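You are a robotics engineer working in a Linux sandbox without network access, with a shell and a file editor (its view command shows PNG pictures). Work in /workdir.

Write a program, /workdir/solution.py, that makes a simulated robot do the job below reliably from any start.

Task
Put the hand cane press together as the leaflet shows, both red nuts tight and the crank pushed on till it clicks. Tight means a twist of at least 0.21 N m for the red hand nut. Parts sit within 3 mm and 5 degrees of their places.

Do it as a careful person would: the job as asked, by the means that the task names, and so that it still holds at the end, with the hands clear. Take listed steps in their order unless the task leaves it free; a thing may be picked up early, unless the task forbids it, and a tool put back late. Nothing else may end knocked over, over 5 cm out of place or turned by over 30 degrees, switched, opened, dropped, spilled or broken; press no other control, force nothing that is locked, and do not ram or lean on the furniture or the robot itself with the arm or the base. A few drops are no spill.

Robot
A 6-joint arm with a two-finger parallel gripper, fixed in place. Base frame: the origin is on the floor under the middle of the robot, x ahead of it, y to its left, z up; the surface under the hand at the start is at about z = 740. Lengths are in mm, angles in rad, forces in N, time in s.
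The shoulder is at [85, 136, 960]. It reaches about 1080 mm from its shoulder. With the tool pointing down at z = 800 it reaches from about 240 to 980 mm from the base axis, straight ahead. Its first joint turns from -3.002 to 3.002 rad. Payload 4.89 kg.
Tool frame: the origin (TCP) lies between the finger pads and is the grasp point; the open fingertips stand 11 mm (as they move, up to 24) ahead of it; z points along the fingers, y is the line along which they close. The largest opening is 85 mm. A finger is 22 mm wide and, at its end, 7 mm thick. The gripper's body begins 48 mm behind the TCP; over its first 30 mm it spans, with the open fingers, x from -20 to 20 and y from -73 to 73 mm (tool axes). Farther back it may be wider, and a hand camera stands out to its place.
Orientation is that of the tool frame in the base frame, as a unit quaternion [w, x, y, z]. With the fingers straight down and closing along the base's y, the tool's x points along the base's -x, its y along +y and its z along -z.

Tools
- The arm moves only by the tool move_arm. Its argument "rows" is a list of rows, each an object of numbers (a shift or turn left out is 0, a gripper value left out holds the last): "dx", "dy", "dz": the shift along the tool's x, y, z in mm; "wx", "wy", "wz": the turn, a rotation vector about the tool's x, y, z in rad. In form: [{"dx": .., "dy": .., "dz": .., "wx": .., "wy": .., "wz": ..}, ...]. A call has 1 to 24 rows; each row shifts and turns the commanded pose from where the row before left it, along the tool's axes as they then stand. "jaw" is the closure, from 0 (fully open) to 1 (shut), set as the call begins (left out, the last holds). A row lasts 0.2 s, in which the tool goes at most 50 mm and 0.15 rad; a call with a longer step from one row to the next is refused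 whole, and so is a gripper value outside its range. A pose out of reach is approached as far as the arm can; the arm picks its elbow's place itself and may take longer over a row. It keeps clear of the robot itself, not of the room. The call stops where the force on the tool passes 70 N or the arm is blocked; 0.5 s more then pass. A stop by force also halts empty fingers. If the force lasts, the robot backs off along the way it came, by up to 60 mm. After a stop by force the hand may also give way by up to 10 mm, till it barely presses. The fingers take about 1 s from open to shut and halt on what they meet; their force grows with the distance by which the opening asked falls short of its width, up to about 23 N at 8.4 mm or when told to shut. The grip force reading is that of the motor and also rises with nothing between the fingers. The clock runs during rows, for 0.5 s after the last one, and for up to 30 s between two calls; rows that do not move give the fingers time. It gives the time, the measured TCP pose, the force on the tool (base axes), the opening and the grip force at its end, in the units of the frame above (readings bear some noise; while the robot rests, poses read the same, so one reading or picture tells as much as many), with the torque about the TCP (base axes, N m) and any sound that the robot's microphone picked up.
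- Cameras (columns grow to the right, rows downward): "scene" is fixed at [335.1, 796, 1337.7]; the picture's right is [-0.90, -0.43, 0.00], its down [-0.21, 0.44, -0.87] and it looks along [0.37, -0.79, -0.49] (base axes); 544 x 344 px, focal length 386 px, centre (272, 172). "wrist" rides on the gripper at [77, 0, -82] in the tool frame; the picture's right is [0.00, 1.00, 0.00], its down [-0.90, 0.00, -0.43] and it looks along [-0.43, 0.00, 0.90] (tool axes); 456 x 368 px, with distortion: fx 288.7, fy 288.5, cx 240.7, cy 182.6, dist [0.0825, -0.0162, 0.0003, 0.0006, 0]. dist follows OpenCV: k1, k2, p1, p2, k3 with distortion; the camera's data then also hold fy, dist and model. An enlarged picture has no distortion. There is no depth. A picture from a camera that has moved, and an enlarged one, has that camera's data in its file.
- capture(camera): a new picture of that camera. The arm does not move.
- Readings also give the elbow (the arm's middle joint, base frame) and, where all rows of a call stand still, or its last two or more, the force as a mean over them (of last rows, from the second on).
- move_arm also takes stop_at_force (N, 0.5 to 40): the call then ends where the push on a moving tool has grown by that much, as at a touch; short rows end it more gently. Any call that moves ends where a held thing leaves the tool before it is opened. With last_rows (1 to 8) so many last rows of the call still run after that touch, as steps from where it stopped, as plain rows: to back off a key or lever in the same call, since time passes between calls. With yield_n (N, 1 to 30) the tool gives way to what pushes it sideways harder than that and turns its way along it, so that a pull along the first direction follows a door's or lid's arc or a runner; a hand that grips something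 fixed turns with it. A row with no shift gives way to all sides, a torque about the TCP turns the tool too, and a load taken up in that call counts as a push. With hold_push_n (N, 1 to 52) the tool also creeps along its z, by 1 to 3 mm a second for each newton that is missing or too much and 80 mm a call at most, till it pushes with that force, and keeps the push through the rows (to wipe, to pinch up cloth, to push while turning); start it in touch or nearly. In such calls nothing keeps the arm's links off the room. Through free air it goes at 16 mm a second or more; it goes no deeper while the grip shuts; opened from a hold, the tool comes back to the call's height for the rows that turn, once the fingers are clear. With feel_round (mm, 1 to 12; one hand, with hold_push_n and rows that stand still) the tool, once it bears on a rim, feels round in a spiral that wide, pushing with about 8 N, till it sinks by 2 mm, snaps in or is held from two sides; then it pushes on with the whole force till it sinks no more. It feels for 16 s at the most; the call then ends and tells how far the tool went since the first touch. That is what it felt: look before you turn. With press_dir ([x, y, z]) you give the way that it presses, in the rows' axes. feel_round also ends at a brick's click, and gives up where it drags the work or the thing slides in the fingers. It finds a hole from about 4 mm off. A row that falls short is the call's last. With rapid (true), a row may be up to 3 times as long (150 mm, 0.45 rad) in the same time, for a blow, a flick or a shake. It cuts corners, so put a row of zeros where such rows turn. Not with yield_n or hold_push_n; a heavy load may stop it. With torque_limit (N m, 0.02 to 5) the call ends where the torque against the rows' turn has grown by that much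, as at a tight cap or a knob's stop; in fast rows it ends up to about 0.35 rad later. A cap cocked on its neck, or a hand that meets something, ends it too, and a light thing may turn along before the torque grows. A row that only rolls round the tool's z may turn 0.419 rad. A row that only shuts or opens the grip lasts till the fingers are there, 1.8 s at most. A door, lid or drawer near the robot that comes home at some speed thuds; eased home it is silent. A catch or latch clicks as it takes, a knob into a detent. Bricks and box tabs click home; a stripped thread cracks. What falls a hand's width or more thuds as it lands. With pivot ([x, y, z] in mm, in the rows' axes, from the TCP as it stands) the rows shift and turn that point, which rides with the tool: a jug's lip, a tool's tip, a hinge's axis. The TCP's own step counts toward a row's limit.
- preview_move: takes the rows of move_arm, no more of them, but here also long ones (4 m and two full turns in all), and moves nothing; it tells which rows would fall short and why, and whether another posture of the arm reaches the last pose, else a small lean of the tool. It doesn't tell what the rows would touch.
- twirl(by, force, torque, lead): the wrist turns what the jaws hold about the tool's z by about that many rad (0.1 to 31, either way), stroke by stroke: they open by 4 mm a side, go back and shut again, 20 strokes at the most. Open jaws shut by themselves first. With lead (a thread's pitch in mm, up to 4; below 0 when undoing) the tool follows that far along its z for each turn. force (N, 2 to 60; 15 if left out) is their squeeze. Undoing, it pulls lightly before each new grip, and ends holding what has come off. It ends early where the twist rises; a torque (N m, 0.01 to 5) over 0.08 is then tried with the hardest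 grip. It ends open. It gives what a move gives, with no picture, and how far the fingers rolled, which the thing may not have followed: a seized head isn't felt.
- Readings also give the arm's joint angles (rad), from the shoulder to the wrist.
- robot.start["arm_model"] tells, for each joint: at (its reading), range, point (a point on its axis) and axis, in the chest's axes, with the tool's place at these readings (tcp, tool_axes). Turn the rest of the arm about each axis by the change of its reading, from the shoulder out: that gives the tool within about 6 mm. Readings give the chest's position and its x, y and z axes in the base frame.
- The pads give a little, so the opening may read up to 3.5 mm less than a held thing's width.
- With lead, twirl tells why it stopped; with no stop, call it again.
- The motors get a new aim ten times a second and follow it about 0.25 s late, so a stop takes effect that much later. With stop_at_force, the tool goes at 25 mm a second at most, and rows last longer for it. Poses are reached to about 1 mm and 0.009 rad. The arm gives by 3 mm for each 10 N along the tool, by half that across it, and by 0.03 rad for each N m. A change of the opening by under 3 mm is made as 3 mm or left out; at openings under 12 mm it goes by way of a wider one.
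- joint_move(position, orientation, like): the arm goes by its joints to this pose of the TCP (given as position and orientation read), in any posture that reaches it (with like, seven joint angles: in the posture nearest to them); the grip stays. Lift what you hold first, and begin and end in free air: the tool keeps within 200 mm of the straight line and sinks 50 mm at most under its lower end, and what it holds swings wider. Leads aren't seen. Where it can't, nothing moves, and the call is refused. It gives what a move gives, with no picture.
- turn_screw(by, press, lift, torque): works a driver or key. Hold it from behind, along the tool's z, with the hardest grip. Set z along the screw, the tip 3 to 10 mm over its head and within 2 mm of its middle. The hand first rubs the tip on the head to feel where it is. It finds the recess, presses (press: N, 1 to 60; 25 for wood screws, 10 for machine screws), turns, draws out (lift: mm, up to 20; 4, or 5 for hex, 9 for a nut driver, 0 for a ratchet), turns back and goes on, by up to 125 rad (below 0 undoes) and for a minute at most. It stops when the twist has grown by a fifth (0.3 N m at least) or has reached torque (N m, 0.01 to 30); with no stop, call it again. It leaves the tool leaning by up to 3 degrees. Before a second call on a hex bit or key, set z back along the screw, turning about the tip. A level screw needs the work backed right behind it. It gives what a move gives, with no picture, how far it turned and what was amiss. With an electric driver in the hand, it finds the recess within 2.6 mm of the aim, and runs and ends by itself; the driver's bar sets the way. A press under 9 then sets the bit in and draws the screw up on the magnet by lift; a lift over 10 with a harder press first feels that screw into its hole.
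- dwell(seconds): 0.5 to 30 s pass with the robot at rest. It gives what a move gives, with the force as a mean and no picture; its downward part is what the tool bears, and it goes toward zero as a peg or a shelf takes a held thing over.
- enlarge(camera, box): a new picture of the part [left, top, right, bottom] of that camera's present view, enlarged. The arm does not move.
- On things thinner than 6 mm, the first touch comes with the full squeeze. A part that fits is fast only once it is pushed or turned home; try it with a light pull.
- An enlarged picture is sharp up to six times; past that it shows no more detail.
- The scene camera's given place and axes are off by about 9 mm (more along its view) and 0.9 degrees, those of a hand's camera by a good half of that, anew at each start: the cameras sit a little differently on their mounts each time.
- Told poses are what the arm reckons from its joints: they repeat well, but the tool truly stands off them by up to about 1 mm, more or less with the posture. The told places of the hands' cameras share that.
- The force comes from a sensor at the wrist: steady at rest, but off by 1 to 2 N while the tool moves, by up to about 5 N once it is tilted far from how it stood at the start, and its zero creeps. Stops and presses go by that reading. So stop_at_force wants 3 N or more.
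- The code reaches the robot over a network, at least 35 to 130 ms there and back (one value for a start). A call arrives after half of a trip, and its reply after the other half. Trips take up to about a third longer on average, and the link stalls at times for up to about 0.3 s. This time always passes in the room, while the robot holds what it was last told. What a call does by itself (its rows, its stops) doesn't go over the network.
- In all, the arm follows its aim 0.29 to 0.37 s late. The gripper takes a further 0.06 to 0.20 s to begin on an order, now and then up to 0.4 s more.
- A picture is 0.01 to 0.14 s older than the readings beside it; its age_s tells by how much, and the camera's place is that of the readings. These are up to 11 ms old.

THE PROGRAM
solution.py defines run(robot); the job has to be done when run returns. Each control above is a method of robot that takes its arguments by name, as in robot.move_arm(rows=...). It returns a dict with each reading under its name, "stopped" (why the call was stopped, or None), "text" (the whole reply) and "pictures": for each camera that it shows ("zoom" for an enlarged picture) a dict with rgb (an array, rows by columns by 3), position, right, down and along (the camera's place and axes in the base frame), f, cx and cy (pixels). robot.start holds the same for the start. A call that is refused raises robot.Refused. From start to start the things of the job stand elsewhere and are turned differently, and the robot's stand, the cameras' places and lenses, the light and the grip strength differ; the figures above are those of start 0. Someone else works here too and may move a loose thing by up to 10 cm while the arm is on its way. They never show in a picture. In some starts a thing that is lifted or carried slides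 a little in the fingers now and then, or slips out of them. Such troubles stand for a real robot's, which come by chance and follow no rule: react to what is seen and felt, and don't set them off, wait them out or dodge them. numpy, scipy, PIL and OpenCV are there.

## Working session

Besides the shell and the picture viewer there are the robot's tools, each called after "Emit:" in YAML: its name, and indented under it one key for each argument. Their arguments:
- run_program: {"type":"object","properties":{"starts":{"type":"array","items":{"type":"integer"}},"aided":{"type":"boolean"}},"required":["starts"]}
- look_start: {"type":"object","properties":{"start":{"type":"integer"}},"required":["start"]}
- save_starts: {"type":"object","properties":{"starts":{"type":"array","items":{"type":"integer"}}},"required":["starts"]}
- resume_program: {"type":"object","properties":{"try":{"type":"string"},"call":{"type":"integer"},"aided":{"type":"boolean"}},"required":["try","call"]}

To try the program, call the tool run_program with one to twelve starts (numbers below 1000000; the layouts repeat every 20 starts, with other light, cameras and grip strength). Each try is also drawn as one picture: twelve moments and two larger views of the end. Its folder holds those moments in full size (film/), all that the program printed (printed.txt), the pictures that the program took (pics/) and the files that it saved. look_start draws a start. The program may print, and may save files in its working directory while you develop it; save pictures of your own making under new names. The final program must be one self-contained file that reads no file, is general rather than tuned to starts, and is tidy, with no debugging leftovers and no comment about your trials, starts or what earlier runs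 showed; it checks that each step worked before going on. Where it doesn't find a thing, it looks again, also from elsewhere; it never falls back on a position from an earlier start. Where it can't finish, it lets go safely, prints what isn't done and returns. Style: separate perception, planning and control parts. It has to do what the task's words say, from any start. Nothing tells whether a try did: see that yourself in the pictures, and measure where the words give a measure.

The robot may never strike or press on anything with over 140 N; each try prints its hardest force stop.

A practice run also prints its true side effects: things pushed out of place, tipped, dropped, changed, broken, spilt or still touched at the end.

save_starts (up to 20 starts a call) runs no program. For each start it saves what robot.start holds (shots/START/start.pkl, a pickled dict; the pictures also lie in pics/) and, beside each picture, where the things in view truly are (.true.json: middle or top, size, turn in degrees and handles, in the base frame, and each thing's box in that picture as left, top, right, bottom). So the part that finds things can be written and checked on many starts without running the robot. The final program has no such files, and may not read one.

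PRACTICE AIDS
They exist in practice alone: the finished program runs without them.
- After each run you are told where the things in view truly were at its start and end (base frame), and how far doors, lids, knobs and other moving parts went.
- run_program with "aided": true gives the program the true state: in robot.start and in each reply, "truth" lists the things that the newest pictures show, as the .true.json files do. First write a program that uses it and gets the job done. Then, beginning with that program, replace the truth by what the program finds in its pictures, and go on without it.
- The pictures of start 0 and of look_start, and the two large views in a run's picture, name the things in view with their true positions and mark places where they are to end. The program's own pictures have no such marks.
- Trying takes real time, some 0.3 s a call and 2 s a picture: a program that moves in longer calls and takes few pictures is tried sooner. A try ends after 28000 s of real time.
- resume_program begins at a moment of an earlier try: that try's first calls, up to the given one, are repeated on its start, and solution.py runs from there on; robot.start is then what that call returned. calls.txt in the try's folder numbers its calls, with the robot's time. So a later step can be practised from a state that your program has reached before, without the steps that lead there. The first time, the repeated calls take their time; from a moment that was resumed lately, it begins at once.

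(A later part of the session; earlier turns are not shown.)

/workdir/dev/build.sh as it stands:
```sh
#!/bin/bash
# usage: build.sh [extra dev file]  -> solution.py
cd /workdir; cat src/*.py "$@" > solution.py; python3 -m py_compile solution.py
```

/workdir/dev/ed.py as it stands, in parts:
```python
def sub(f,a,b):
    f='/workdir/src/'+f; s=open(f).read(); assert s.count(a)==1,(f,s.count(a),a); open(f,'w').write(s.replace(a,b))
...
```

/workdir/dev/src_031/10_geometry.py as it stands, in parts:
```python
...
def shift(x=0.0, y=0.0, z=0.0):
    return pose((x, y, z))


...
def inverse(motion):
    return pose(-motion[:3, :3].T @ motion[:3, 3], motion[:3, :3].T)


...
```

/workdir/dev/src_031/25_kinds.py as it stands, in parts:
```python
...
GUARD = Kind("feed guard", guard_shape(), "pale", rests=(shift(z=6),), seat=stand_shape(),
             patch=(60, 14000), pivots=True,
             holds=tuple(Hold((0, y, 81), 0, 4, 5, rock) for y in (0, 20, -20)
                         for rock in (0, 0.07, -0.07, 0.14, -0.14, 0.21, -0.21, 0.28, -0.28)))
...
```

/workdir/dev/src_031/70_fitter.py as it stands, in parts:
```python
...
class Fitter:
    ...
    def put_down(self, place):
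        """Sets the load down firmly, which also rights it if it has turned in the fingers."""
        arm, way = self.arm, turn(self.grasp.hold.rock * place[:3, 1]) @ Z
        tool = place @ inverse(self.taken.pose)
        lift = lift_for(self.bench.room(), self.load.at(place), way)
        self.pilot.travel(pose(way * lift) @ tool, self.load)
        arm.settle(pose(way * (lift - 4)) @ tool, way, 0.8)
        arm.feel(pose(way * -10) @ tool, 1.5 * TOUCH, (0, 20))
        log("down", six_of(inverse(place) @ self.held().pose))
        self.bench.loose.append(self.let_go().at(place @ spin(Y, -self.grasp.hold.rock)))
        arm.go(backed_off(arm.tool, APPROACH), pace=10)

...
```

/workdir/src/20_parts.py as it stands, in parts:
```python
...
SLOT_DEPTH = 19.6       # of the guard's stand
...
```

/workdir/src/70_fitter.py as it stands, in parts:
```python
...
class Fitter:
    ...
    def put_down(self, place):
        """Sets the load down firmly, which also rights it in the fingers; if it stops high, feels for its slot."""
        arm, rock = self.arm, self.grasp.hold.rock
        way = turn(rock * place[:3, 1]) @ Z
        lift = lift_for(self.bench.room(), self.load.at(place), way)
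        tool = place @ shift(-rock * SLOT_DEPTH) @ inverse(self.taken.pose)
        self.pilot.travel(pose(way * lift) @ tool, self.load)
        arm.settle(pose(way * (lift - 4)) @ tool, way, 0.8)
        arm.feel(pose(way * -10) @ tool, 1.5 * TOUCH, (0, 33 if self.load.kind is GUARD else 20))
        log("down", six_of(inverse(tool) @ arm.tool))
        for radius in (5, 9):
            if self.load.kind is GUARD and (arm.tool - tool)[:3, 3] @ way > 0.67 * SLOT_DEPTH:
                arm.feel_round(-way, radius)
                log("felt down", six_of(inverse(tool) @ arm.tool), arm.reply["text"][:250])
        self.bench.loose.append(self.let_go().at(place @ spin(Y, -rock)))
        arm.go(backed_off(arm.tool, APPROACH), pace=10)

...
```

```bash
cd /workdir; grep -v -E '^(position|orientation|contact|mean|moment|gripper|grasp_force|joint)' runs/035*/log.txt | cut -c1-170; grep -n -E 'SLOT_DEPTH|def stand_shape' -A0 src/*; grep -n 'def stand_shape' -A14 src/20_parts.py
```

```text
402 #### error 1.50
405 grasp Hold(centre=(0, -20, 81), closing=0, width=4, depth=5, rock=-0.21, roll=0.0) 1.11 60.02
410 seen 0.95 [-0.2 -0.7 0.2 | -0.0 -0.0 -0.0]
414 gripped 4.00 [-0.3 -0.3 -0.4 | -0.3 -0.1 0.2] [1.1 0.0 1.3] 31.40
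415 lifted [0.2 0.1 -1.7] (-0.01 0.08 0.03)
416 load 0.83 [0.8 -0.2 -4.0 | -0.1 -0.1 -0.0]
420 load 0.85 [0.3 -0.7 4.9 | -0.2 -0.0 0.2]
420 press 0.68 [-0.4 -0.3 -0.0 | -0.0 0.0 -0.0]
423 load 0.75 [0.3 -0.5 0.2 | -0.2 -0.0 0.2]
423 press 0.72 [-0.3 -0.0 0.2 | -0.0 0.0 -0.0]
428 settled [0.6 -2.6 77.1 | -5.9 0.1 0.1] [0.0 -0.5 -2.0]
434 in [-0.0 -2.2 -2.7 | 0.2 0.2 0.1] [-0.3 0.0 0.2] (0.00 0.00 0.03)
441 down [2.1 1.2 -17.9 | 0.1 0.2 0.1]
442 STOP stopped in row 12: it sank and bears again, or is held from two sides; the commanded pose is now the measured one
442 felt down [2.1 -3.3 -10.8 | 0.1 -0.1 0.3] clock: 838.7
444 #### error -1.50
448 grasp Hold(centre=(0, -20, 81), closing=0, width=4, depth=5, rock=-0.21, roll=0.0) 1.11 60.02
452 seen 0.96 [0.2 -0.3 0.1 | 0.0 -0.0 -0.0]
456 gripped 4.00 [0.3 0.5 0.0 | 0.1 -0.1 0.0] [1.1 -0.8 1.5] 30.90
457 lifted [0.1 0.5 -1.7] (-0.08 0.04 -0.01)
458 load 0.86 [0.6 0.4 -3.9 | 0.0 -0.1 -0.2]
462 load 0.85 [0.7 0.0 0.3 | -0.1 -0.0 -0.0]
462 press 0.65 [-0.3 0.2 -0.1 | -0.0 0.0 0.0]
465 load 0.85 [0.6 0.0 0.3 | -0.1 -0.0 -0.0]
465 press 0.75 [-0.0 -0.0 0.1 | -0.0 0.0 0.0]
470 settled [-0.5 -3.8 77.3 | -6.7 0.5 -0.3] [-0.1 -0.1 -1.3]
476 in [0.3 0.7 -4.9 | -0.0 0.1 -0.1] [0.4 2.5 -0.5] (0.32 -0.08 0.01)
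483 down [3.2 0.8 -16.0 | 0.0 -0.1 0.1]
484 STOP stopped in row 12: it sank and bears again, or is held from two sides; the commanded pose is now the measured one
484 felt down [-1.8 -2.6 -8.7 | 0.1 -0.1 0.3] clock: 941.5
486 #### error 2.50
490 grasp Hold(centre=(0, -20, 81), closing=0, width=4, depth=5, rock=-0.21, roll=0.0) 1.11 60.02
494 seen 0.73 [3.2 -0.3 0.0 | -0.0 0.0 -0.0]
498 gripped 4.40 [-0.1 -1.1 -1.1 | 0.3 0.0 -0.2] [-1.0 2.0 3.1] 31.30
499 lifted [0.0 0.4 -1.7] (-0.05 0.05 -0.02)
500 load 0.51 [1.0 -0.0 -4.3 | -0.2 -0.0 1.0]
504 load 0.86 [0.3 -1.3 -3.6 | -0.2 -0.1 -0.5]
504 press 0.69 [-0.2 0.2 -0.0 | -0.0 0.0 -0.0]
507 load 0.87 [0.3 -1.3 -3.6 | -0.2 -0.1 -0.4]
507 press 0.75 [-0.3 -0.2 -0.1 | -0.0 0.0 0.0]
512 settled [-1.1 -3.2 76.8 | -6.7 0.2 0.1] [0.0 -0.1 -1.6]
518 in [-0.3 -0.9 0.8 | 0.0 -0.1 0.0] [-0.4 -3.5 -1.2] (-0.13 0.02 0.04)
526 down [2.3 0.3 -15.7 | -0.0 0.2 0.1]
527 STOP stopped in row 12: it sank and bears again, or is held from two sides; the commanded pose is now the measured one
527 felt down [4.0 -1.7 -7.8 | 0.6 -0.5 0.4] clock: 1036.0
529 #### error -2.50
533 grasp Hold(centre=(0, -20, 81), closing=0, width=4, depth=5, rock=-0.14, roll=0.0) 1.06 48.68
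537 seen 0.98 [-3.7 0.1 0.3 | 0.0 0.0 0.1]
541 gripped 4.00 [-0.2 0.1 0.3 | 0.0 0.3 -0.3] [-0.2 0.3 0.4] 30.60
542 lifted [0.1 0.6 -1.4] (-0.09 0.08 -0.02)
543 load 0.93 [0.5 0.1 -1.4 | 0.3 -0.0 -0.8]
548 load 0.91 [0.5 -0.1 -1.5 | 0.1 -0.0 -0.5]
548 press 0.69 [-0.1 -0.1 0.3 | -0.0 -0.0 0.0]
551 load 0.93 [0.5 -0.1 -1.5 | 0.1 -0.0 -0.4]
551 press 0.71 [-0.1 -0.1 0.2 | -0.0 0.0 0.0]
553 settled [-0.2 -2.5 76.8 | -6.2 0.2 0.2] [0.3 0.0 -2.0]
559 in [-0.8 -1.5 -0.8 | -0.2 0.2 0.1] [0.8 0.3 -0.6] (-0.02 0.03 -0.03)
567 down [6.8 1.0 -16.5 | 0.0 0.3 0.3]
568 STOP stopped in row 12: it sank and bears again, or is held from two sides; the commanded pose is now the measured one
568 felt down [2.1 -4.7 -6.0 | 0.2 0.4 0.3] clock: 1140.2
570 #### error 0
574 grasp Hold(centre=(0, 0, 81), closing=0, width=4, depth=5, rock=-0.21, roll=0.0) 0.93 60.02
578 seen 0.84 [-3.2 -0.1 -0.2 | 0.0 0.0 -0.0]
582 gripped 4.00 [0.8 -0.1 0.4 | 0.4 0.3 -0.0] [-0.1 0.4 0.4] 30.30
583 lifted [0.5 0.4 -2.0] (-0.02 0.08 -0.01)
584 load 0.80 [-0.6 -0.5 0.1 | -0.2 -0.0 -0.2]
588 load 0.85 [-1.0 -0.7 2.2 | -0.3 -0.0 -0.2]
588 press 0.73 [-0.1 0.0 0.2 | 0.0 0.0 -0.0]
591 load 0.82 [-0.5 -0.6 0.1 | -0.2 0.0 -0.2]
591 press 0.72 [-0.2 0.3 0.1 | 0.0 0.0 -0.0]
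594 settled [-0.6 -2.3 77.1 | -6.1 0.1 -0.1] [0.0 -0.3 -1.8]
600 in [0.4 1.8 -4.2 | 1.1 -0.1 0.1] [0.3 0.1 -0.4] (0.05 -0.03 0.03)
607 placed 0.96 (0.96 0.95) [0.1 1.4 -0.2 | 0.0 -0.5 -0.0] 1.37
src/20_parts.py:22:SLOT_DEPTH = 19.6       # of the guard's stand
--
src/20_parts.py:122:def stand_shape():
--
src/20_parts.py:126:        shape.box((side * 3.4, side * 13.8), both(44.8), (-0.1, SLOT_DEPTH))
--
src/70_fitter.py:170:        tool = place @ shift(-rock * SLOT_DEPTH) @ inverse(self.taken.pose)
--
src/70_fitter.py:176:            if self.load.kind is GUARD and (arm.tool - tool)[:3, 3] @ way > 0.67 * SLOT_DEPTH:
122:def stand_shape():
123-    """The guard's stand, from the guard's lower edge."""
124-    shape = Shape().box(both(25), both(44.8), (-6, -0.1))
125-    for side in SIDES:
126-        shape.box((side * 3.4, side * 13.8), both(44.8), (-0.1, SLOT_DEPTH))
127-    return shape
128-
129-
130-def cradle_shape():
131-    """The part of the rollers' cradle that is under one roller, from the roller's axis."""
132-    shape = Shape().box(both(33), both(68), (-40, -34))
133-    for side in SIDES:
134-        shape.box(both(20), (side * 55, side * 66), (-34, 0))
135-    return shape
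136-
```

```bash
cd /workdir; python3 - <<'E'
exec(open('/workdir/dev/ed.py').read())
sub('70_fitter.py','tool = place @ shift(-rock * SLOT_DEPTH) @ inverse(self.taken.pose)','tool = place @ inverse(self.taken.pose)')
sub('70_fitter.py','(0, 33 if self.load.kind is GUARD else 20)','(0, 33)')
E
dev/build.sh dev/x_common.py
```

```text
(no output)
```

Emit:
run_program:
  starts: [216,218]
  aided: true

```text
start 216: the program ran to its end; ended at 1315 s after 522 calls; force stops 0; side effects: none; picture: runs/036_start216/film.png
truly, at the start (base frame, mm): juice pan middle [799.0, 214.0, 753.0], turned -86.0 degrees; juice sieve middle [827.0, 390.0, 758.0], turned -7.0 degrees; long-shaft roller middle [574.0, 258.0, 780.0], turned -170.0 degrees; short-shaft roller middle [655.0, 285.0, 780.0], turned -170.0 degrees; bronze bearing middle [853.0, -25.0, 765.0], turned 136.0 degrees; nylon bearing middle [530.0, -365.0, 760.0], turned -8.0 degrees; bronze bearing middle [555.0, -94.0, 765.0], turned 51.0 degrees; nylon bearing middle [638.0, -148.0, 760.0], turned 101.0 degrees; top bridge middle [633.0, -291.0, 752.0], turned 116.0 degrees; feed guard middle [795.0, -321.0, 789.0], turned -56.0 degrees; red hand nut middle [856.0, 41.0, 750.0], turned 168.0 degrees; red hand nut middle [820.0, -114.0, 750.0], turned -127.0 degrees; hand crank middle [830.0, -198.0, 752.0], turned -149.0 degrees
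truly, at the end (base frame, mm): juice pan middle [740.0, -6.0, 763.0], turned -90.0 degrees; juice sieve middle [740.0, -5.0, 772.0], turned -90.0 degrees; long-shaft roller middle [740.0, -10.0, 817.0], turned 0.0 degrees; short-shaft roller middle [740.0, 2.0, 867.0], turned -180.0 degrees; bronze bearing middle [740.0, -67.0, 843.0], turned 90.0 degrees; nylon bearing middle [740.0, -67.0, 888.0], turned -90.0 degrees; nylon bearing middle [740.0, 57.0, 888.0], turned 90.0 degrees; top bridge middle [740.0, -5.0, 920.0], turned 90.0 degrees; feed guard middle [701.0, -6.0, 843.0], turned -90.0 degrees; red hand nut middle [714.0, -67.0, 926.0], turned 178.0 degrees; red hand nut middle [766.0, 57.0, 926.0], turned -112.0 degrees; hand crank middle [740.0, -123.0, 789.0], turned 180.0 degrees; guard stand middle [795.0, -321.0, 753.0], turned -56.0 degrees; cane press leaflet middle [1004.0, -53.0, 873.0], turned -86.0 degrees
The press is together: both nuts are tight and the crank has clicked on.

start 218: the program ran to its end; ended at 1287 s after 527 calls; force stops 0; side effects: none; picture: runs/036_start218/film.png
truly, at the start (base frame, mm): juice pan middle [563.0, -388.0, 753.0], turned 62.0 degrees; juice sieve middle [642.0, -581.0, 758.0], turned -165.0 degrees; long-shaft roller middle [847.0, -375.0, 780.0], turned 9.0 degrees; short-shaft roller middle [766.0, -401.0, 780.0], turned 9.0 degrees; bronze bearing middle [842.0, -112.0, 765.0], turned 49.0 degrees; nylon bearing middle [688.0, 107.0, 760.0], turned -63.0 degrees; bronze bearing middle [584.0, -160.0, 765.0], turned -146.0 degrees; nylon bearing middle [873.0, 112.0, 760.0], turned -35.0 degrees; top bridge middle [784.0, 7.0, 752.0], turned -100.0 degrees; feed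 guard middle [609.0, 105.0, 789.0], turned 112.0 degrees; red hand nut middle [915.0, -178.0, 750.0], turned -132.0 degrees; red hand nut middle [602.0, -258.0, 750.0], turned -76.0 degrees; hand crank middle [662.0, -45.0, 752.0], turned 62.0 degrees; guard stand middle [609.0, 105.0, 753.0], turned 112.0 degrees; cane press leaflet middle [436.0, -62.0, 873.0], turned 90.0 degrees
truly, at the end (base frame, mm): juice pan middle [710.0, -194.0, 763.0], turned -90.0 degrees; juice sieve middle [710.0, -195.0, 772.0], turned -90.0 degrees; long-shaft roller middle [710.0, -190.0, 817.0], turned -180.0 degrees; short-shaft roller middle [710.0, -201.0, 868.0], turned 0.0 degrees; nylon bearing middle [710.0, -133.0, 888.0], turned -90.0 degrees; bronze bearing middle [710.0, -133.0, 843.0], turned 90.0 degrees; nylon bearing middle [710.0, -257.0, 888.0], turned -90.0 degrees; top bridge middle [711.0, -194.0, 920.0], turned -90.0 degrees; feed guard middle [750.0, -195.0, 843.0], turned 90.0 degrees; red hand nut middle [684.0, -257.0, 926.0], turned -115.0 degrees; red hand nut middle [736.0, -133.0, 926.0], turned -115.0 degrees; hand crank middle [709.0, -76.0, 789.0], turned 0.0 degrees; guard stand middle [609.0, 105.0, 753.0], turned 112.0 degrees; cane press leaflet middle [436.0, -62.0, 873.0], turned 90.0 degrees
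The press is together: both nuts are tight and the crank has clicked on.
```

```bash
cd /workdir; for s in 216 218; do echo == $s; grep -E 'frame|TROUBLE|placed|twirl|SOUND|STOP' runs/036_start$s/log.txt | cut -c1-150; done
```

```text
== 216
7 frame? 0.45
61 frame [740.3 -5.7 740.3] -0.08 0.74 [-0.3 2.6 16.1 11.0 3.1 6.8]
135 placed 0.77 (0.85 0.68) [-0.3 -0.3 0.5 | -0.5 -0.2 0.0] 0.59
169 placed 0.78 (0.83 0.70) [-0.0 -0.1 -0.1 | -0.2 -0.1 0.2] 0.13
198 placed 0.72 (0.71 0.71) [0.6 0.7 -0.8 | -0.2 0.0 -0.0] 1.22
224 placed 0.66 (0.65 0.65) [0.0 -0.1 -0.7 | -0.0 -0.6 -0.4] 0.72
252 placed 0.73 (0.72 0.73) [-0.7 0.4 -1.5 | 0.2 0.1 -0.0] 1.66
284 placed 0.63 (0.65 0.59) [-0.1 -0.1 -1.2 | -0.2 0.1 -0.2] 1.20
313 placed 0.82 (0.78 0.86) [0.0 -0.4 -0.5 | -0.2 -0.0 -0.0] 0.58
340 placed 0.74 (0.69 0.76) [-0.3 0.7 -1.1 | 0.2 0.1 -0.4] 1.30
374 placed 0.86 (0.83 0.87) [0.0 -1.2 0.3 | -0.5 0.1 -0.5] 0.90
402 placed 0.72 (0.61 0.79) [-0.2 -0.2 -0.3 | -0.1 -0.1 -0.3] 0.42
428 twirl 17.45 0.00 -2.15
430 twirl 15.71 0.00 -3.98
432 STOP the twist at the wrist rose to the torque asked for
432 twirl 5.06 0.33 -0.45
434 STOP the twist at the wrist rose to the torque asked for
434 twirl 0.00 0.33 -0.45
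440 placed 0.84 (0.86 0.80) [-0.2 0.0 0.0 | -0.3 0.3 0.1] 0.14
466 twirl 17.63 0.00 -2.57
468 twirl 15.71 0.00 -1.76
470 STOP the twist at the wrist rose to the torque asked for
470 twirl 4.36 0.33 -0.86
472 STOP the twist at the wrist rose to the torque asked for
472 twirl 0.00 0.33 0.04
478 placed 0.80 (0.75 0.83) [0.1 0.3 -0.4 | 0.2 -0.4 0.1] 0.50
500 SOUND heard: snap
521 placed 0.61 (0.60 0.62) [0.6 0.4 -0.1 | 0.2 -0.4 0.4] 1.01
== 218
7 frame? 0.50
62 frame [709.6 -194.7 739.7] -179.99 0.76 [3.6 1.5 -6.4 2.0 -2.4 -2.1]
141 placed 0.84 (0.91 0.74) [0.3 -0.1 0.8 | -0.2 0.0 0.2] 0.83
174 placed 0.80 (0.82 0.75) [-0.1 0.1 -0.3 | -0.1 -0.4 -0.1] 0.37
201 placed 0.66 (0.68 0.62) [0.4 -0.5 -1.1 | -0.2 0.0 0.1] 1.25
230 placed 0.67 (0.64 0.68) [-0.0 0.1 -0.7 | 0.2 0.7 0.2] 0.73
261 placed 0.66 (0.66 0.65) [-0.7 0.7 -0.7 | 0.3 -0.1 -0.1] 1.19
291 placed 0.62 (0.53 0.71) [0.1 -1.0 -0.8 | 0.0 0.0 -0.1] 1.30
318 placed 0.76 (0.80 0.72) [0.2 -0.3 -0.4 | 0.2 0.3 0.4] 0.61
346 placed 0.80 (0.84 0.75) [0.4 -0.6 -0.5 | -0.4 -0.2 -0.0] 0.76
383 placed 0.94 (0.98 0.90) [0.1 -0.7 0.2 | -0.2 0.2 -0.2] 0.69
412 placed 0.74 (0.63 0.82) [0.6 0.5 -0.3 | 0.1 -0.3 0.4] 0.79
436 twirl 17.98 0.00 -4.40
438 twirl 15.71 0.00 -2.35
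440 STOP the twist at the wrist rose to the torque asked for
440 twirl 4.29 0.33 -0.15
442 STOP the twist at the wrist rose to the torque asked for
442 twirl 0.00 0.33 -0.05
448 placed 0.78 (0.80 0.74) [-0.0 0.2 -0.2 | -0.2 -0.1 -0.0] 0.36
473 twirl 17.63 0.00 -1.83
475 twirl 15.71 0.00 -1.73
477 STOP the twist at the wrist rose to the torque asked for
477 twirl 4.43 0.33 -0.27
479 STOP the twist at the wrist rose to the torque asked for
479 twirl 0.00 0.33 -0.27
485 placed 0.81 (0.81 0.78) [-0.0 0.2 -0.1 | -0.3 0.0 -0.0] 0.27
506 SOUND heard: snap
526 placed 0.63 (0.66 0.59) [0.9 0.7 0.4 | -0.4 -0.2 0.1] 1.44
```

View /workdir/runs/036_start218/film.png

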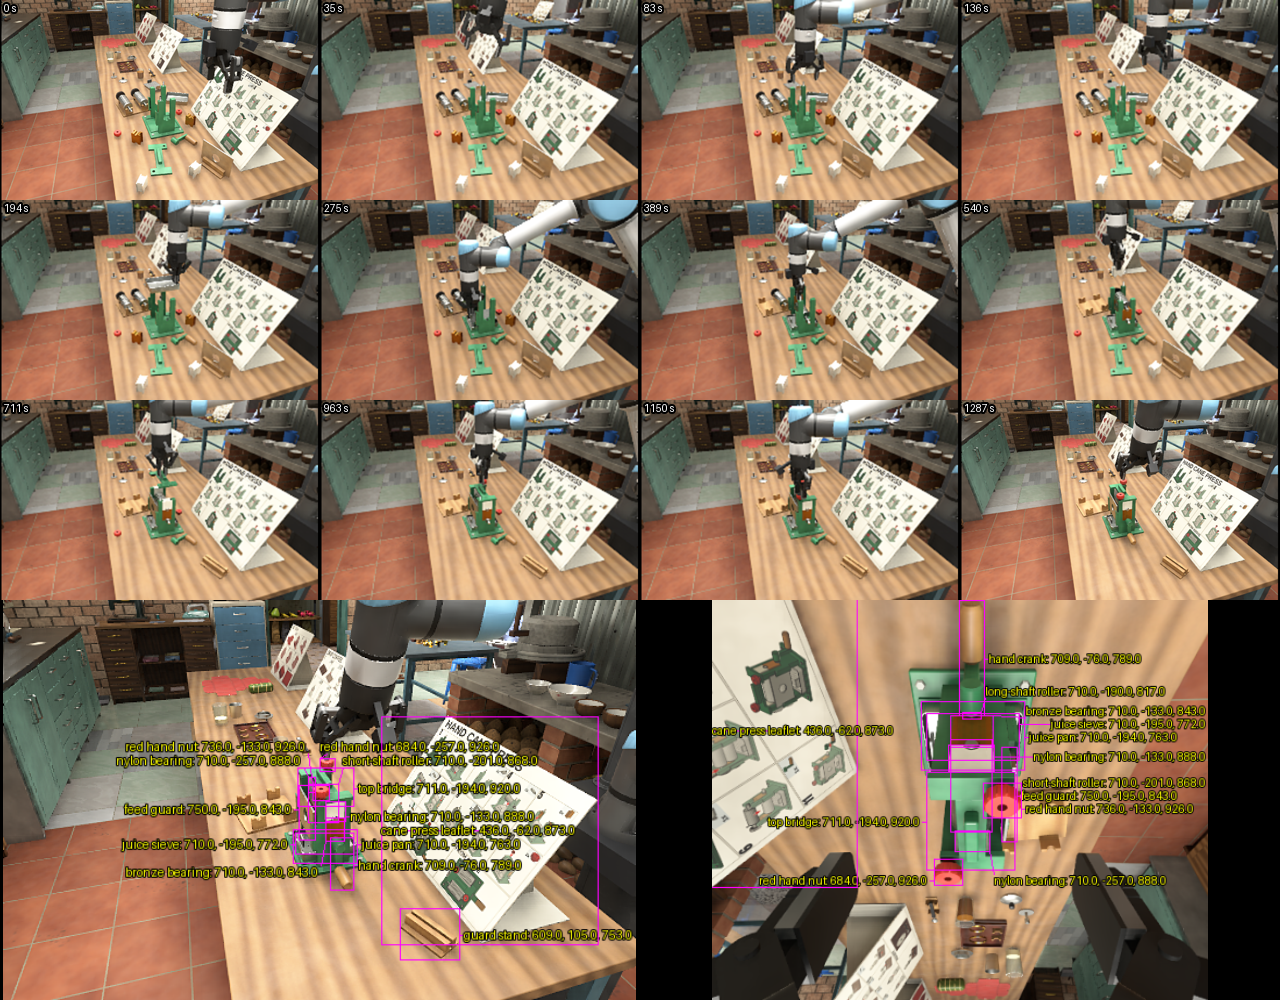

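```bash
cd /workdir; python3 dev/final.py; python3 -m py_compile solution.py && echo ok; rm -rf dev/src_037; cp -r src dev/src_037; cp solution.py dev/solution_037.py; grep -n -E 'log\(|open\(|pickle|truth' solution.py; md5sum solution.py
```

```text
2024 lines; longest 120
ok
646:        """log(red / green) and log(blue / green), which light and shade leave alone."""
647:        logs = np.log(cv2.GaussianBlur(self.rgb, (0, 0), 1.0) + 8)
1074:            first, last = (self.in_the_open(tool, opening, load) for tool in (start, end))
1077:    def in_the_open(self, tool, opening, load):
1588:                        key=lambda patch: abs(np.log(patch.area / FRAME_PATCH)) - patch.on_wood)
8e5060c91b82548af102d1ef16ba02a0  solution.py
```

Emit:
run_program:
  starts: [230,231,232,233,234,235,236,237,238,239,240,241]

```text
start 230: the program ran to its end; ended at 1487 s after 585 calls; force stops 0; side effects: none; picture: runs/037_start230/film.png
truly, at the start (base frame, mm): juice pan middle [766.0, 181.0, 753.0], turned 94.0 degrees; juice sieve middle [628.0, 348.0, 758.0], turned 174.0 degrees; long-shaft roller middle [562.0, 156.0, 780.0], turned -173.0 degrees; short-shaft roller middle [643.0, 179.0, 780.0], turned -173.0 degrees; bronze bearing middle [460.0, -397.0, 765.0], turned 148.0 degrees; nylon bearing middle [632.0, -170.0, 760.0], turned -109.0 degrees; bronze bearing middle [618.0, -269.0, 765.0], turned -2.0 degrees; nylon bearing middle [504.0, -244.0, 760.0], turned -154.0 degrees; top bridge middle [601.0, -389.0, 752.0], turned 155.0 degrees; feed guard middle [779.0, -373.0, 789.0], turned -83.0 degrees; red hand nut middle [509.0, 14.0, 750.0], turned -80.0 degrees; red hand nut middle [513.0, -58.0, 750.0], turned 157.0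 degrees; hand crank middle [766.0, -234.0, 752.0], turned -130.0 degrees
truly, at the end (base frame, mm): juice pan middle [691.0, -56.0, 763.0], turned 90.0 degrees; juice sieve middle [690.0, -56.0, 772.0], turned 90.0 degrees; long-shaft roller middle [690.0, -61.0, 817.0], turned 0.0 degrees; short-shaft roller middle [690.0, -48.0, 867.0], turned 180.0 degrees; nylon bearing middle [690.0, -117.0, 888.0], turned -90.0 degrees; bronze bearing middle [690.0, -118.0, 843.0], turned -90.0 degrees; nylon bearing middle [690.0, 7.0, 888.0], turned -90.0 degrees; top bridge middle [690.0, -55.0, 920.0], turned 90.0 degrees; feed guard middle [650.0, -55.0, 843.0], turned -90.0 degrees; red hand nut middle [664.0, -117.0, 926.0], turned -71.0 degrees; red hand nut middle [716.0, 7.0, 926.0], turned 176.0 degrees; hand crank middle [690.0, -175.0, 789.0], turned 180.0 degrees; guard stand middle [779.0, -373.0, 753.0], turned -83.0 degrees; cane press leaflet middle [972.0, -144.0, 873.0], turned -101.0 degrees
Trying the juice sieve again, because the juice sieve doesn't go in.
The press is together: both nuts are tight and the crank has clicked on.

start 231: the program ran to its end; ended at 1438 s after 551 calls; force stops 0; side effects: none; picture: runs/037_start231/film.png
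truly, at the start (base frame, mm): juice pan middle [646.0, 288.0, 753.0], turned 93.0 degrees; juice sieve middle [806.0, 215.0, 758.0], turned -62.0 degrees; long-shaft roller middle [867.0, 436.0, 780.0], turned 45.0 degrees; short-shaft roller middle [816.0, 368.0, 780.0], turned 45.0 degrees; bronze bearing middle [305.0, 740.0, 765.0], turned 44.0 degrees; nylon bearing middle [319.0, 826.0, 760.0], turned -74.0 degrees; bronze bearing middle [494.0, 589.0, 765.0], turned 89.0 degrees; nylon bearing middle [599.0, 710.0, 760.0], turned -47.0 degrees; top bridge middle [420.0, 806.0, 752.0], turned 35.0 degrees; feed guard middle [258.0, 672.0, 789.0], turned 154.0 degrees; red hand nut middle [649.0, 647.0, 750.0], turned -68.0 degrees; red hand nut middle [923.0, 477.0, 750.0], turned 107.0 degrees; hand crank middle [384.0, 607.0, 752.0], turned 62.0 degrees; cane press leaflet middle [296.0, 317.0, 873.0], turned 136.0 degrees
truly, at the end (base frame, mm): juice pan middle [569.0, 506.0, 763.0], turned -45.0 degrees; juice sieve middle [570.0, 505.0, 772.0], turned -45.0 degrees; long-shaft roller middle [566.0, 509.0, 817.0], turned -135.0 degrees; short-shaft roller middle [574.0, 501.0, 867.0], turned 45.0 degrees; nylon bearing middle [613.0, 461.0, 888.0], turned -45.0 degrees; bronze bearing middle [525.0, 549.0, 843.0], turned 135.0 degrees; nylon bearing middle [526.0, 550.0, 888.0], turned -45.0 degrees; top bridge middle [569.0, 505.0, 920.0], turned -45.0 degrees; feed guard middle [598.0, 533.0, 843.0], turned 135.0 degrees; red hand nut middle [595.0, 443.0, 926.0], turned -91.0 degrees; red hand nut middle [544.0, 568.0, 926.0], turned 132.0 degrees; hand crank middle [485.0, 589.0, 789.0], turned 45.0 degrees; guard stand middle [258.0, 672.0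, 753.0], turned 154.0 degrees; cane press leaflet middle [296.0, 317.0, 873.0], turned 136.0 degrees
The press is together: both nuts are tight and the crank has clicked on.

start 232: the program ran to its end; ended at 1328 s after 538 calls; force stops 0; side effects: none; picture: runs/037_start232/film.png
truly, at the start (base frame, mm): juice pan middle [765.0, 265.0, 753.0], turned 23.0 degrees; juice sieve middle [747.0, 485.0, 758.0], turned 110.0 degrees; long-shaft roller middle [538.0, 257.0, 780.0], turned 165.0 degrees; short-shaft roller middle [622.0, 248.0, 780.0], turned 165.0 degrees; bronze bearing middle [627.0, -98.0, 765.0], turned 168.0 degrees; nylon bearing middle [561.0, -122.0, 760.0], turned -163.0 degrees; bronze bearing middle [683.0, -151.0, 765.0], turned -67.0 degrees; nylon bearing middle [542.0, -205.0, 760.0], turned 2.0 degrees; top bridge middle [636.0, -274.0, 752.0], turned 96.0 degrees; feed guard middle [834.0, -291.0, 789.0], turned -97.0 degrees; red hand nut middle [513.0, -5.0, 750.0], turned 160.0 degrees; red hand nut middle [487.0, -181.0, 750.0], turned -138.0 degrees; hand crank middle [802.0, -158.0, 752.0], turned -130.0 degrees; roller cradle middle [579.0, 252.0, 760.0], turned -105.0 degrees
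truly, at the end (base frame, mm): juice pan middle [690.0, 45.0, 763.0], turned 90.0 degrees; juice sieve middle [689.0, 44.0, 772.0], turned 90.0 degrees; long-shaft roller middle [690.0, 39.0, 817.0], turned 0.0 degrees; short-shaft roller middle [690.0, 52.0, 868.0], turned -180.0 degrees; bronze bearing middle [690.0, -18.0, 843.0], turned 90.0 degrees; nylon bearing middle [690.0, 107.0, 888.0], turned -90.0 degrees; nylon bearing middle [690.0, -17.0, 888.0], turned -90.0 degrees; top bridge middle [690.0, 44.0, 920.0], turned 90.0 degrees; feed guard middle [650.0, 45.0, 843.0], turned -90.0 degrees; red hand nut middle [664.0, -17.0, 926.0], turned 166.0 degrees; red hand nut middle [716.0, 107.0, 926.0], turned 179.0 degrees; hand crank middle [690.0, -75.0, 789.0], turned 180.0 degrees; guard stand middle [834.0, -291.0, 753.0], turned -97.0 degrees; cane press leaflet middle [991.0, 27.0, 873.0], turned -89.0 degrees
The press is together: both nuts are tight and the crank has clicked on.

start 233: the program ran to its end; ended at 1349 s after 531 calls; force stops 0; side effects: none; picture: runs/037_start233/film.png
truly, at the start (base frame, mm): juice pan middle [762.0, 287.0, 753.0], turned -172.0 degrees; juice sieve middle [859.0, 533.0, 758.0], turned -83.0 degrees; long-shaft roller middle [522.0, 393.0, 780.0], turned -175.0 degrees; short-shaft roller middle [604.0, 413.0, 780.0], turned -175.0 degrees; bronze bearing middle [595.0, 0.0, 765.0], turned 66.0 degrees; nylon bearing middle [653.0, -194.0, 760.0], turned -35.0 degrees; bronze bearing middle [589.0, 117.0, 765.0], turned 113.0 degrees; nylon bearing middle [611.0, -88.0, 760.0], turned 10.0 degrees; top bridge middle [545.0, -217.0, 752.0], turned 81.0 degrees; feed guard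 middle [810.0, -242.0, 789.0], turned -66.0 degrees; red hand nut middle [810.0, 137.0, 750.0], turned 118.0 degrees; red hand nut middle [527.0, -57.0, 750.0], turned 34.0 degrees; hand crank middle [715.0, -79.0, 752.0], turned -162.0 degrees
truly, at the end (base frame, mm): juice pan middle [690.0, 95.0, 763.0], turned -90.0 degrees; juice sieve middle [691.0, 96.0, 772.0], turned -91.0 degrees; long-shaft roller middle [690.0, 90.0, 817.0], turned 0.0 degrees; short-shaft roller middle [690.0, 102.0, 867.0], turned 180.0 degrees; bronze bearing middle [690.0, 158.0, 843.0], turned 90.0 degrees; nylon bearing middle [690.0, 33.0, 888.0], turned -90.0 degrees; bronze bearing middle [690.0, 33.0, 843.0], turned 90.0 degrees; nylon bearing middle [690.0, 157.0, 888.0], turned 90.0 degrees; top bridge middle [690.0, 96.0, 920.0], turned 91.0 degrees; feed guard middle [651.0, 95.0, 843.0], turned -90.0 degrees; red hand nut middle [664.0, 33.0, 926.0], turned 128.0 degrees; red hand nut middle [716.0, 157.0, 926.0], turned 83.0 degrees; hand crank middle [691.0, -23.0, 789.0], turned -180.0 degrees; guard stand middle [810.0, -242.0, 753.0], turned -66.0 degrees; cane press leaflet middle [967.0, 64.0, 873.0], turned -86.0 degrees
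The press is together: both nuts are tight and the crank has clicked on.

start 234: the program ran to its end; ended at 1440 s after 558 calls; force stops 0; side effects: none; picture: runs/037_start234/film.png
truly, at the start (base frame, mm): juice pan middle [916.0, 334.0, 753.0], turned -80.0 degrees; juice sieve middle [1008.0, 486.0, 758.0], turned -100.0 degrees; long-shaft roller middle [688.0, 416.0, 780.0], turned 172.0 degrees; short-shaft roller middle [773.0, 417.0, 780.0], turned 172.0 degrees; bronze bearing middle [964.0, 195.0, 765.0], turned 162.0 degrees; nylon bearing middle [645.0, -243.0, 760.0], turned 61.0 degrees; bronze bearing middle [640.0, -176.0, 765.0], turned -98.0 degrees; nylon bearing middle [796.0, -41.0, 760.0], turned 154.0 degrees; top bridge middle [751.0, -191.0, 752.0], turned -94.0 degrees; feed guard middle [968.0, -212.0, 789.0], turned -81.0 degrees; red hand nut middle [736.0, -56.0, 750.0], turned -5.0 degrees; red hand nut middle [679.0, 89.0, 750.0], turned 118.0 degrees; hand crank middle [906.0, -75.0, 752.0], turned -104.0 degrees
truly, at the end (base frame, mm): juice pan middle [839.0, 145.0, 763.0], turned 90.0 degrees; juice sieve middle [840.0, 145.0, 772.0], turned -90.0 degrees; long-shaft roller middle [840.0, 139.0, 817.0], turned 0.0 degrees; short-shaft roller middle [841.0, 153.0, 867.0], turned -180.0 degrees; bronze bearing middle [840.0, 83.0, 843.0], turned -90.0 degrees; nylon bearing middle [840.0, 207.0, 888.0], turned 90.0 degrees; bronze bearing middle [840.0, 207.0, 843.0], turned -90.0 degrees; nylon bearing middle [840.0, 83.0, 888.0], turned 90.0 degrees; top bridge middle [840.0, 145.0, 920.0], turned -91.0 degrees; feed guard middle [800.0, 145.0, 843.0], turned -90.0 degrees; red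 hand nut middle [814.0, 83.0, 926.0], turned 10.0 degrees; red hand nut middle [866.0, 207.0, 926.0], turned 139.0 degrees; hand crank middle [840.0, 25.0, 789.0], turned 180.0 degrees; cane press leaflet middle [1121.0, 70.0, 873.0], turned -87.0 degrees; guard stand middle [968.0, -212.0, 753.0], turned -81.0 degrees
Trying the juice sieve again, because the juice sieve doesn't sit in its place.
The press is together: both nuts are tight and the crank has clicked on.

start 235: the program ran to its end; ended at 1401 s after 565 calls; force stops 0; side effects: none; picture: runs/037_start235/film.png
truly, at the start (base frame, mm): juice pan middle [983.0, 463.0, 753.0], turned -154.0 degrees; juice sieve middle [988.0, 114.0, 758.0], turned -176.0 degrees; long-shaft roller middle [683.0, 297.0, 780.0], turned 178.0 degrees; short-shaft roller middle [768.0, 306.0, 780.0], turned 178.0 degrees; bronze bearing middle [653.0, -6.0, 765.0], turned -66.0 degrees; nylon bearing middle [832.0, -127.0, 760.0], turned -120.0 degrees; bronze bearing middle [715.0, -93.0, 765.0], turned -104.0 degrees; nylon bearing middle [734.0, 73.0, 760.0], turned -171.0 degrees; top bridge middle [733.0, -265.0, 752.0], turned 25.0 degrees; feed guard middle [941.0, -232.0, 789.0], turned -74.0 degrees; red hand nut middle [679.0, 112.0, 750.0], turned -139.0 degrees; red hand nut middle [820.0, -36.0, 750.0], turned 142.0 degrees; hand crank middle [959.0, -106.0, 752.0], turned -148.0 degrees
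truly, at the end (base frame, mm): juice pan middle [840.0, 95.0, 763.0], turned 90.0 degrees; juice sieve middle [839.0, 96.0, 772.0], turned -90.0 degrees; long-shaft roller middle [840.0, 89.0, 817.0], turned 0.0 degrees; short-shaft roller middle [841.0, 102.0, 867.0], turned 180.0 degrees; nylon bearing middle [840.0, 32.0, 888.0], turned -90.0 degrees; bronze bearing middle [840.0, 32.0, 843.0], turned -90.0 degrees; nylon bearing middle [840.0, 157.0, 888.0], turned -90.0 degrees; top bridge middle [840.0, 94.0, 920.0], turned 90.0 degrees; feed guard middle [800.0, 95.0, 843.0], turned -90.0 degrees; red hand nut middle [866.0, 157.0, 926.0], turned -129.0 degrees; red hand nut middle [814.0, 33.0, 926.0], turned 149.0 degrees; hand crank middle [840.0, -25.0, 789.0], turned 180.0 degrees; guard stand middle [941.0, -232.0, 753.0], turned -75.0 degrees; cane press leaflet middle [1152.0, 39.0, 873.0], turned -89.0 degrees
The press is together: both nuts are tight and the crank has clicked on.

start 236: the program ran to its end; ended at 2104 s after 1337 calls; force stops 0; side effects: hp mid on the floor; picture: runs/037_start236/film.png
truly, at the start (base frame, mm): juice pan middle [799.0, 214.0, 753.0], turned -86.0 degrees; juice sieve middle [827.0, 390.0, 758.0], turned -7.0 degrees; long-shaft roller middle [574.0, 257.0, 780.0], turned -170.0 degrees; short-shaft roller middle [655.0, 284.0, 780.0], turned -170.0 degrees; bronze bearing middle [853.0, -25.0, 765.0], turned 136.0 degrees; nylon bearing middle [530.0, -365.0, 760.0], turned -8.0 degrees; bronze bearing middle [555.0, -94.0, 765.0], turned 51.0 degrees; nylon bearing middle [638.0, -148.0, 760.0], turned 101.0 degrees; top bridge middle [633.0, -291.0, 752.0], turned 116.0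 degrees; feed guard middle [795.0, -321.0, 789.0], turned -56.0 degrees; red hand nut middle [856.0, 41.0, 750.0], turned 168.0 degrees; red hand nut middle [820.0, -114.0, 750.0], turned -127.0 degrees; hand crank middle [830.0, -199.0, 752.0], turned -149.0 degrees
truly, at the end (base frame, mm): juice pan middle [740.0, -6.0, 763.0], turned -90.0 degrees; juice sieve middle [740.0, -5.0, 772.0], turned -90.0 degrees; long-shaft roller middle [740.0, -10.0, 817.0], turned 180.0 degrees; short-shaft roller middle [655.0, 285.0, 780.0], turned -170.0 degrees; bronze bearing middle [740.0, 56.0, 843.0], turned 90.0 degrees; nylon bearing middle [530.0, -365.0, 760.0], turned -8.0 degrees; nylon bearing middle [638.0, -148.0, 760.0], turned 101.0 degrees; top bridge middle [633.0, -291.0, 752.0], turned 116.0 degrees; feed guard middle [795.0, -321.0, 789.0], turned -56.0 degrees; red hand nut middle [820.0, -114.0, 750.0], turned -127.0 degrees; hand crank middle [830.0, -199.0, 752.0], turned -149.0 degrees
Trying the juice pan again, because the juice pan isn't where it was.
Trying the juice sieve again, because the juice sieve doesn't go in.
Trying the juice sieve again, because a move was stopped in row 6: the held thing left the tool; the commanded pose is now the measured one.
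Trying the long-shaft roller again, because a move was stopped in row 8: the held thing left the tool; the commanded pose is now the measured one.
Trying the bronze bearing again, because a move was stopped in row 10: the held thing left the tool; the commanded pose is now the measured one.
Trying the bronze bearing again, because the bronze bearing is nowhere to be seen.
Trying the bronze bearing again, because the bronze bearing is nowhere to be seen.
Trying the bronze bearing again, because the bronze bearing is nowhere to be seen.
Trying the bronze bearing again, because the bronze bearing is nowhere to be seen.
Trying the bronze bearing again, because the bronze bearing is nowhere to be seen.
Stopped because the bronze bearing is nowhere to be seen. Not fitted: bronze bearing, short-shaft roller, nylon bearing, nylon bearing, feed guard, top bridge, red hand nut, red hand nut, hand crank.

start 237: the program ran to its end; ended at 1513 s after 637 calls; force stops 0; side effects: none; picture: runs/037_start237/film.png
truly, at the start (base frame, mm): juice pan middle [897.0, 107.0, 753.0], turned 66.0 degrees; juice sieve middle [998.0, 320.0, 758.0], turned 138.0 degrees; long-shaft roller middle [640.0, 239.0, 780.0], turned -164.0 degrees; short-shaft roller middle [717.0, 273.0, 780.0], turned -164.0 degrees; bronze bearing middle [948.0, -72.0, 765.0], turned -69.0 degrees; nylon bearing middle [567.0, -346.0, 760.0], turned -13.0 degrees; bronze bearing middle [643.0, -16.0, 765.0], turned -18.0 degrees; nylon bearing middle [636.0, -455.0, 760.0], turned 12.0 degrees; top bridge middle [760.0, -350.0, 752.0], turned -75.0 degrees; feed guard middle [902.0, -408.0, 789.0], turned -55.0 degrees; red hand nut middle [780.0, 105.0, 750.0], turned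 82.0 degrees; red hand nut middle [636.0, -123.0, 750.0], turned -148.0 degrees; hand crank middle [889.0, -205.0, 752.0], turned -132.0 degrees; roller cradle middle [678.0, 255.0, 760.0], turned -74.0 degrees
truly, at the end (base frame, mm): juice pan middle [790.0, -55.0, 763.0], turned 90.0 degrees; juice sieve middle [791.0, -55.0, 772.0], turned 90.0 degrees; long-shaft roller middle [790.0, -60.0, 817.0], turned 0.0 degrees; short-shaft roller middle [790.0, -48.0, 867.0], turned -180.0 degrees; bronze bearing middle [790.0, 8.0, 843.0], turned -90.0 degrees; nylon bearing middle [790.0, 8.0, 888.0], turned -90.0 degrees; bronze bearing middle [790.0, -117.0, 843.0], turned -90.0 degrees; nylon bearing middle [790.0, -117.0, 888.0], turned 90.0 degrees; top bridge middle [790.0, -55.0, 920.0], turned -90.0 degrees; feed guard middle [751.0, -55.0, 843.0], turned -90.0 degrees; red hand nut middle [816.0, 7.0, 926.0], turned 44.0 degrees; red hand nut middle [764.0, -117.0, 926.0], turned 165.0 degrees; hand crank middle [791.0, -174.0, 789.0], turned 180.0 degrees; cane press leaflet middle [1126.0, -35.0, 873.0], turned -90.0 degrees
Trying the juice pan again, because the fingers didn't shut on the juice pan.
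Trying the bronze bearing again, because a move was stopped in row 5: the held thing left the tool; the commanded pose is now the measured one.
Trying the feed guard again, because the feed guard doesn't go in.
Trying the top bridge again, because a move was stopped in row 7: the held thing left the tool; the commanded pose is now the measured one.
The press is together: both nuts are tight and the crank has clicked on.

start 238: the program ran to its end; ended at 1316 s after 527 calls; force stops 0; side effects: none; picture: runs/037_start238/film.png
truly, at the start (base frame, mm): juice pan middle [563.0, -388.0, 753.0], turned 62.0 degrees; juice sieve middle [642.0, -581.0, 758.0], turned -165.0 degrees; long-shaft roller middle [847.0, -375.0, 780.0], turned 9.0 degrees; short-shaft roller middle [766.0, -401.0, 780.0], turned 9.0 degrees; bronze bearing middle [842.0, -112.0, 765.0], turned 49.0 degrees; nylon bearing middle [688.0, 107.0, 760.0], turned -63.0 degrees; bronze bearing middle [584.0, -160.0, 765.0], turned -146.0 degrees; nylon bearing middle [873.0, 112.0, 760.0], turned -35.0 degrees; top bridge middle [784.0, 7.0, 752.0], turned -100.0 degrees; feed guard middle [609.0, 105.0, 789.0], turned 112.0 degrees; red hand nut middle [915.0, -178.0, 750.0], turned -132.0 degrees; red hand nut middle [602.0, -258.0, 750.0], turned -76.0 degrees; hand crank middle [662.0, -45.0, 752.0], turned 62.0 degrees
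truly, at the end (base frame, mm): juice pan middle [711.0, -194.0, 763.0], turned -90.0 degrees; juice sieve middle [710.0, -194.0, 772.0], turned -90.0 degrees; long-shaft roller middle [710.0, -190.0, 817.0], turned 180.0 degrees; short-shaft roller middle [710.0, -202.0, 867.0], turned 0.0 degrees; nylon bearing middle [710.0, -133.0, 888.0], turned -90.0 degrees; bronze bearing middle [710.0, -133.0, 843.0], turned 90.0 degrees; nylon bearing middle [711.0, -257.0, 888.0], turned -90.0 degrees; top bridge middle [710.0, -194.0, 920.0], turned -90.0 degrees; feed guard middle [750.0, -193.0, 843.0], turned 90.0 degrees; red hand nut middle [684.0, -257.0, 926.0], turned -114.0 degrees; red hand nut middle [736.0, -133.0, 926.0], turned -124.0 degrees; hand crank middle [710.0, -76.0, 789.0], turned 0.0 degrees; guard stand middle [609.0, 105.0, 753.0], turned 112.0 degrees; cane press leaflet middle [436.0, -62.0, 873.0], turned 90.0 degrees
The press is together: both nuts are tight and the crank has clicked on.

start 239: the program ran to its end; ended at 1360 s after 540 calls; force stops 0; side effects: none; picture: runs/037_start239/film.png
truly, at the start (base frame, mm): juice pan middle [843.0, 289.0, 753.0], turned 5.0 degrees; juice sieve middle [825.0, 468.0, 758.0], turned -71.0 degrees; long-shaft roller middle [574.0, 332.0, 780.0], turned 169.0 degrees; short-shaft roller middle [659.0, 328.0, 780.0], turned 169.0 degrees; bronze bearing middle [560.0, 59.0, 765.0], turned -156.0 degrees; nylon bearing middle [535.0, -58.0, 760.0], turned -20.0 degrees; bronze bearing middle [764.0, -272.0, 765.0], turned -25.0 degrees; nylon bearing middle [938.0, -183.0, 760.0], turned -37.0 degrees; top bridge middle [651.0, -156.0, 752.0], turned 93.0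 degrees; feed guard middle [838.0, -205.0, 789.0], turned -88.0 degrees; red hand nut middle [621.0, 103.0, 750.0], turned 145.0 degrees; red hand nut middle [708.0, 203.0, 750.0], turned -88.0 degrees; hand crank middle [835.0, -71.0, 752.0], turned -106.0 degrees
truly, at the end (base frame, mm): juice pan middle [741.0, 96.0, 763.0], turned 90.0 degrees; juice sieve middle [740.0, 95.0, 772.0], turned -90.0 degrees; long-shaft roller middle [740.0, 90.0, 817.0], turned 0.0 degrees; short-shaft roller middle [741.0, 102.0, 868.0], turned -180.0 degrees; nylon bearing middle [740.0, 33.0, 888.0], turned -90.0 degrees; bronze bearing middle [740.0, 33.0, 843.0], turned -90.0 degrees; nylon bearing middle [740.0, 157.0, 888.0], turned -90.0 degrees; top bridge middle [740.0, 95.0, 920.0], turned 89.0 degrees; feed guard middle [700.0, 96.0, 843.0], turned -90.0 degrees; red hand nut middle [766.0, 157.0, 926.0], turned 172.0 degrees; red hand nut middle [714.0, 33.0, 926.0], turned -107.0 degrees; hand crank middle [741.0, -24.0, 789.0], turned -180.0 degrees; guard stand middle [838.0, -205.0, 753.0], turned -88.0 degrees; cane press leaflet middle [1052.0, 134.0, 873.0], turned -84.0 degrees
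The press is together: both nuts are tight and the crank has clicked on.

start 240: the program ran to its end; ended at 1329 s after 528 calls; force stops 0; side effects: none; picture: runs/037_start240/film.png
truly, at the start (base frame, mm): juice pan middle [879.0, 195.0, 753.0], turned -59.0 degrees; juice sieve middle [908.0, 368.0, 758.0], turned -42.0 degrees; long-shaft roller middle [641.0, 319.0, 780.0], turned 172.0 degrees; short-shaft roller middle [726.0, 319.0, 780.0], turned 172.0 degrees; bronze bearing middle [809.0, -339.0, 765.0], turned 25.0 degrees; nylon bearing middle [644.0, -9.0, 760.0], turned 1.0 degrees; bronze bearing middle [612.0, -110.0, 765.0], turned -92.0 degrees; nylon bearing middle [653.0, -394.0, 760.0], turned 71.0 degrees; top bridge middle [658.0, -303.0, 752.0], turned 180.0 degrees; feed guard middle [1018.0, -278.0, 789.0], turned -126.0 degrees; red hand nut middle [627.0, 176.0, 750.0], turned -70.0 degrees; red hand nut middle [676.0, -205.0, 750.0], turned -8.0 degrees; hand crank middle [844.0, -194.0, 752.0], turned -145.0 degrees
truly, at the end (base frame, mm): juice pan middle [791.0, -5.0, 763.0], turned -90.0 degrees; juice sieve middle [791.0, -5.0, 772.0], turned -90.0 degrees; long-shaft roller middle [790.0, -11.0, 817.0], turned 0.0 degrees; short-shaft roller middle [790.0, 1.0, 868.0], turned -180.0 degrees; bronze bearing middle [790.0, -67.0, 843.0], turned 90.0 degrees; nylon bearing middle [790.0, 57.0, 888.0], turned 90.0 degrees; bronze bearing middle [790.0, 58.0, 843.0], turned -90.0 degrees; nylon bearing middle [790.0, -67.0, 888.0], turned 90.0 degrees; top bridge middle [791.0, -4.0, 920.0], turned 90.0 degrees; feed guard middle [750.0, -5.0, 843.0], turned -90.0 degrees; red hand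 nut middle [816.0, 57.0, 926.0], turned -50.0 degrees; red hand nut middle [764.0, -67.0, 926.0], turned 6.0 degrees; hand crank middle [790.0, -125.0, 789.0], turned 180.0 degrees; cane press leaflet middle [1089.0, 50.0, 873.0], turned -92.0 degrees
The press is together: both nuts are tight and the crank has clicked on.

start 241: the program ran to its end; ended at 455 s after 263 calls; force stops 0; side effects: none; picture: runs/037_start241/film.png
truly, at the start (base frame, mm): juice pan middle [759.0, 285.0, 753.0], turned -132.0 degrees; juice sieve middle [744.0, 528.0, 758.0], turned 19.0 degrees; long-shaft roller middle [523.0, 407.0, 780.0], turned 161.0 degrees; short-shaft roller middle [606.0, 392.0, 780.0], turned 161.0 degrees; bronze bearing middle [563.0, 121.0, 765.0], turned 55.0 degrees; nylon bearing middle [492.0, -126.0, 760.0], turned -103.0 degrees; bronze bearing middle [503.0, 14.0, 765.0], turned -38.0 degrees; nylon bearing middle [668.0, -48.0, 760.0], turned 92.0 degrees; top bridge middle [631.0, -185.0, 752.0], turned -114.0 degrees; feed guard middle [895.0, -233.0, 789.0], turned -123.0 degrees; red hand nut middle [516.0, 240.0, 750.0], turned -13.0 degrees; red hand nut middle [640.0, 254.0, 750.0], turned -135.0 degrees; hand crank middle [803.0, -78.0, 752.0], turned -145.0 degrees
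truly, at the end (base frame, mm): juice pan middle [690.0, 94.0, 763.0], turned -90.0 degrees; juice sieve middle [690.0, 95.0, 772.0], turned 90.0 degrees; long-shaft roller middle [523.0, 407.0, 780.0], turned 161.0 degrees; short-shaft roller middle [606.0, 392.0, 780.0], turned 161.0 degrees; bronze bearing middle [563.0, 121.0, 765.0], turned 55.0 degrees; nylon bearing middle [492.0, -126.0, 760.0], turned -103.0 degrees; bronze bearing middle [503.0, 14.0, 765.0], turned -38.0 degrees; nylon bearing middle [668.0, -48.0, 760.0], turned 92.0 degrees; top bridge middle [631.0, -185.0, 752.0], turned -114.0 degrees; feed guard middle [895.0, -233.0, 789.0], turned -123.0 degrees; red hand nut middle [516.0, 240.0, 750.0], turned -13.0 degrees; red hand nut middle [640.0, 254.0, 750.0], turned -135.0 degrees; hand crank middle [803.0, -78.0, 752.0], turned -145.0 degrees; roller cradle middle [564.0, 399.0, 760.0], turned -109.0 degrees
Trying the long-shaft roller again, because the hand can't take the long-shaft roller.
Trying the long-shaft roller again, because the hand can't take the long-shaft roller.
Trying the long-shaft roller again, because the hand can't take the long-shaft roller.
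Trying the long-shaft roller again, because the hand can't take the long-shaft roller.
Trying the long-shaft roller again, because the hand can't take the long-shaft roller.
Stopped because the hand can't take the long-shaft roller. Not fitted: long-shaft roller, bronze bearing, bronze bearing, short-shaft roller, nylon bearing, nylon bearing, feed guard, top bridge, red hand nut, red hand nut, hand crank.
```

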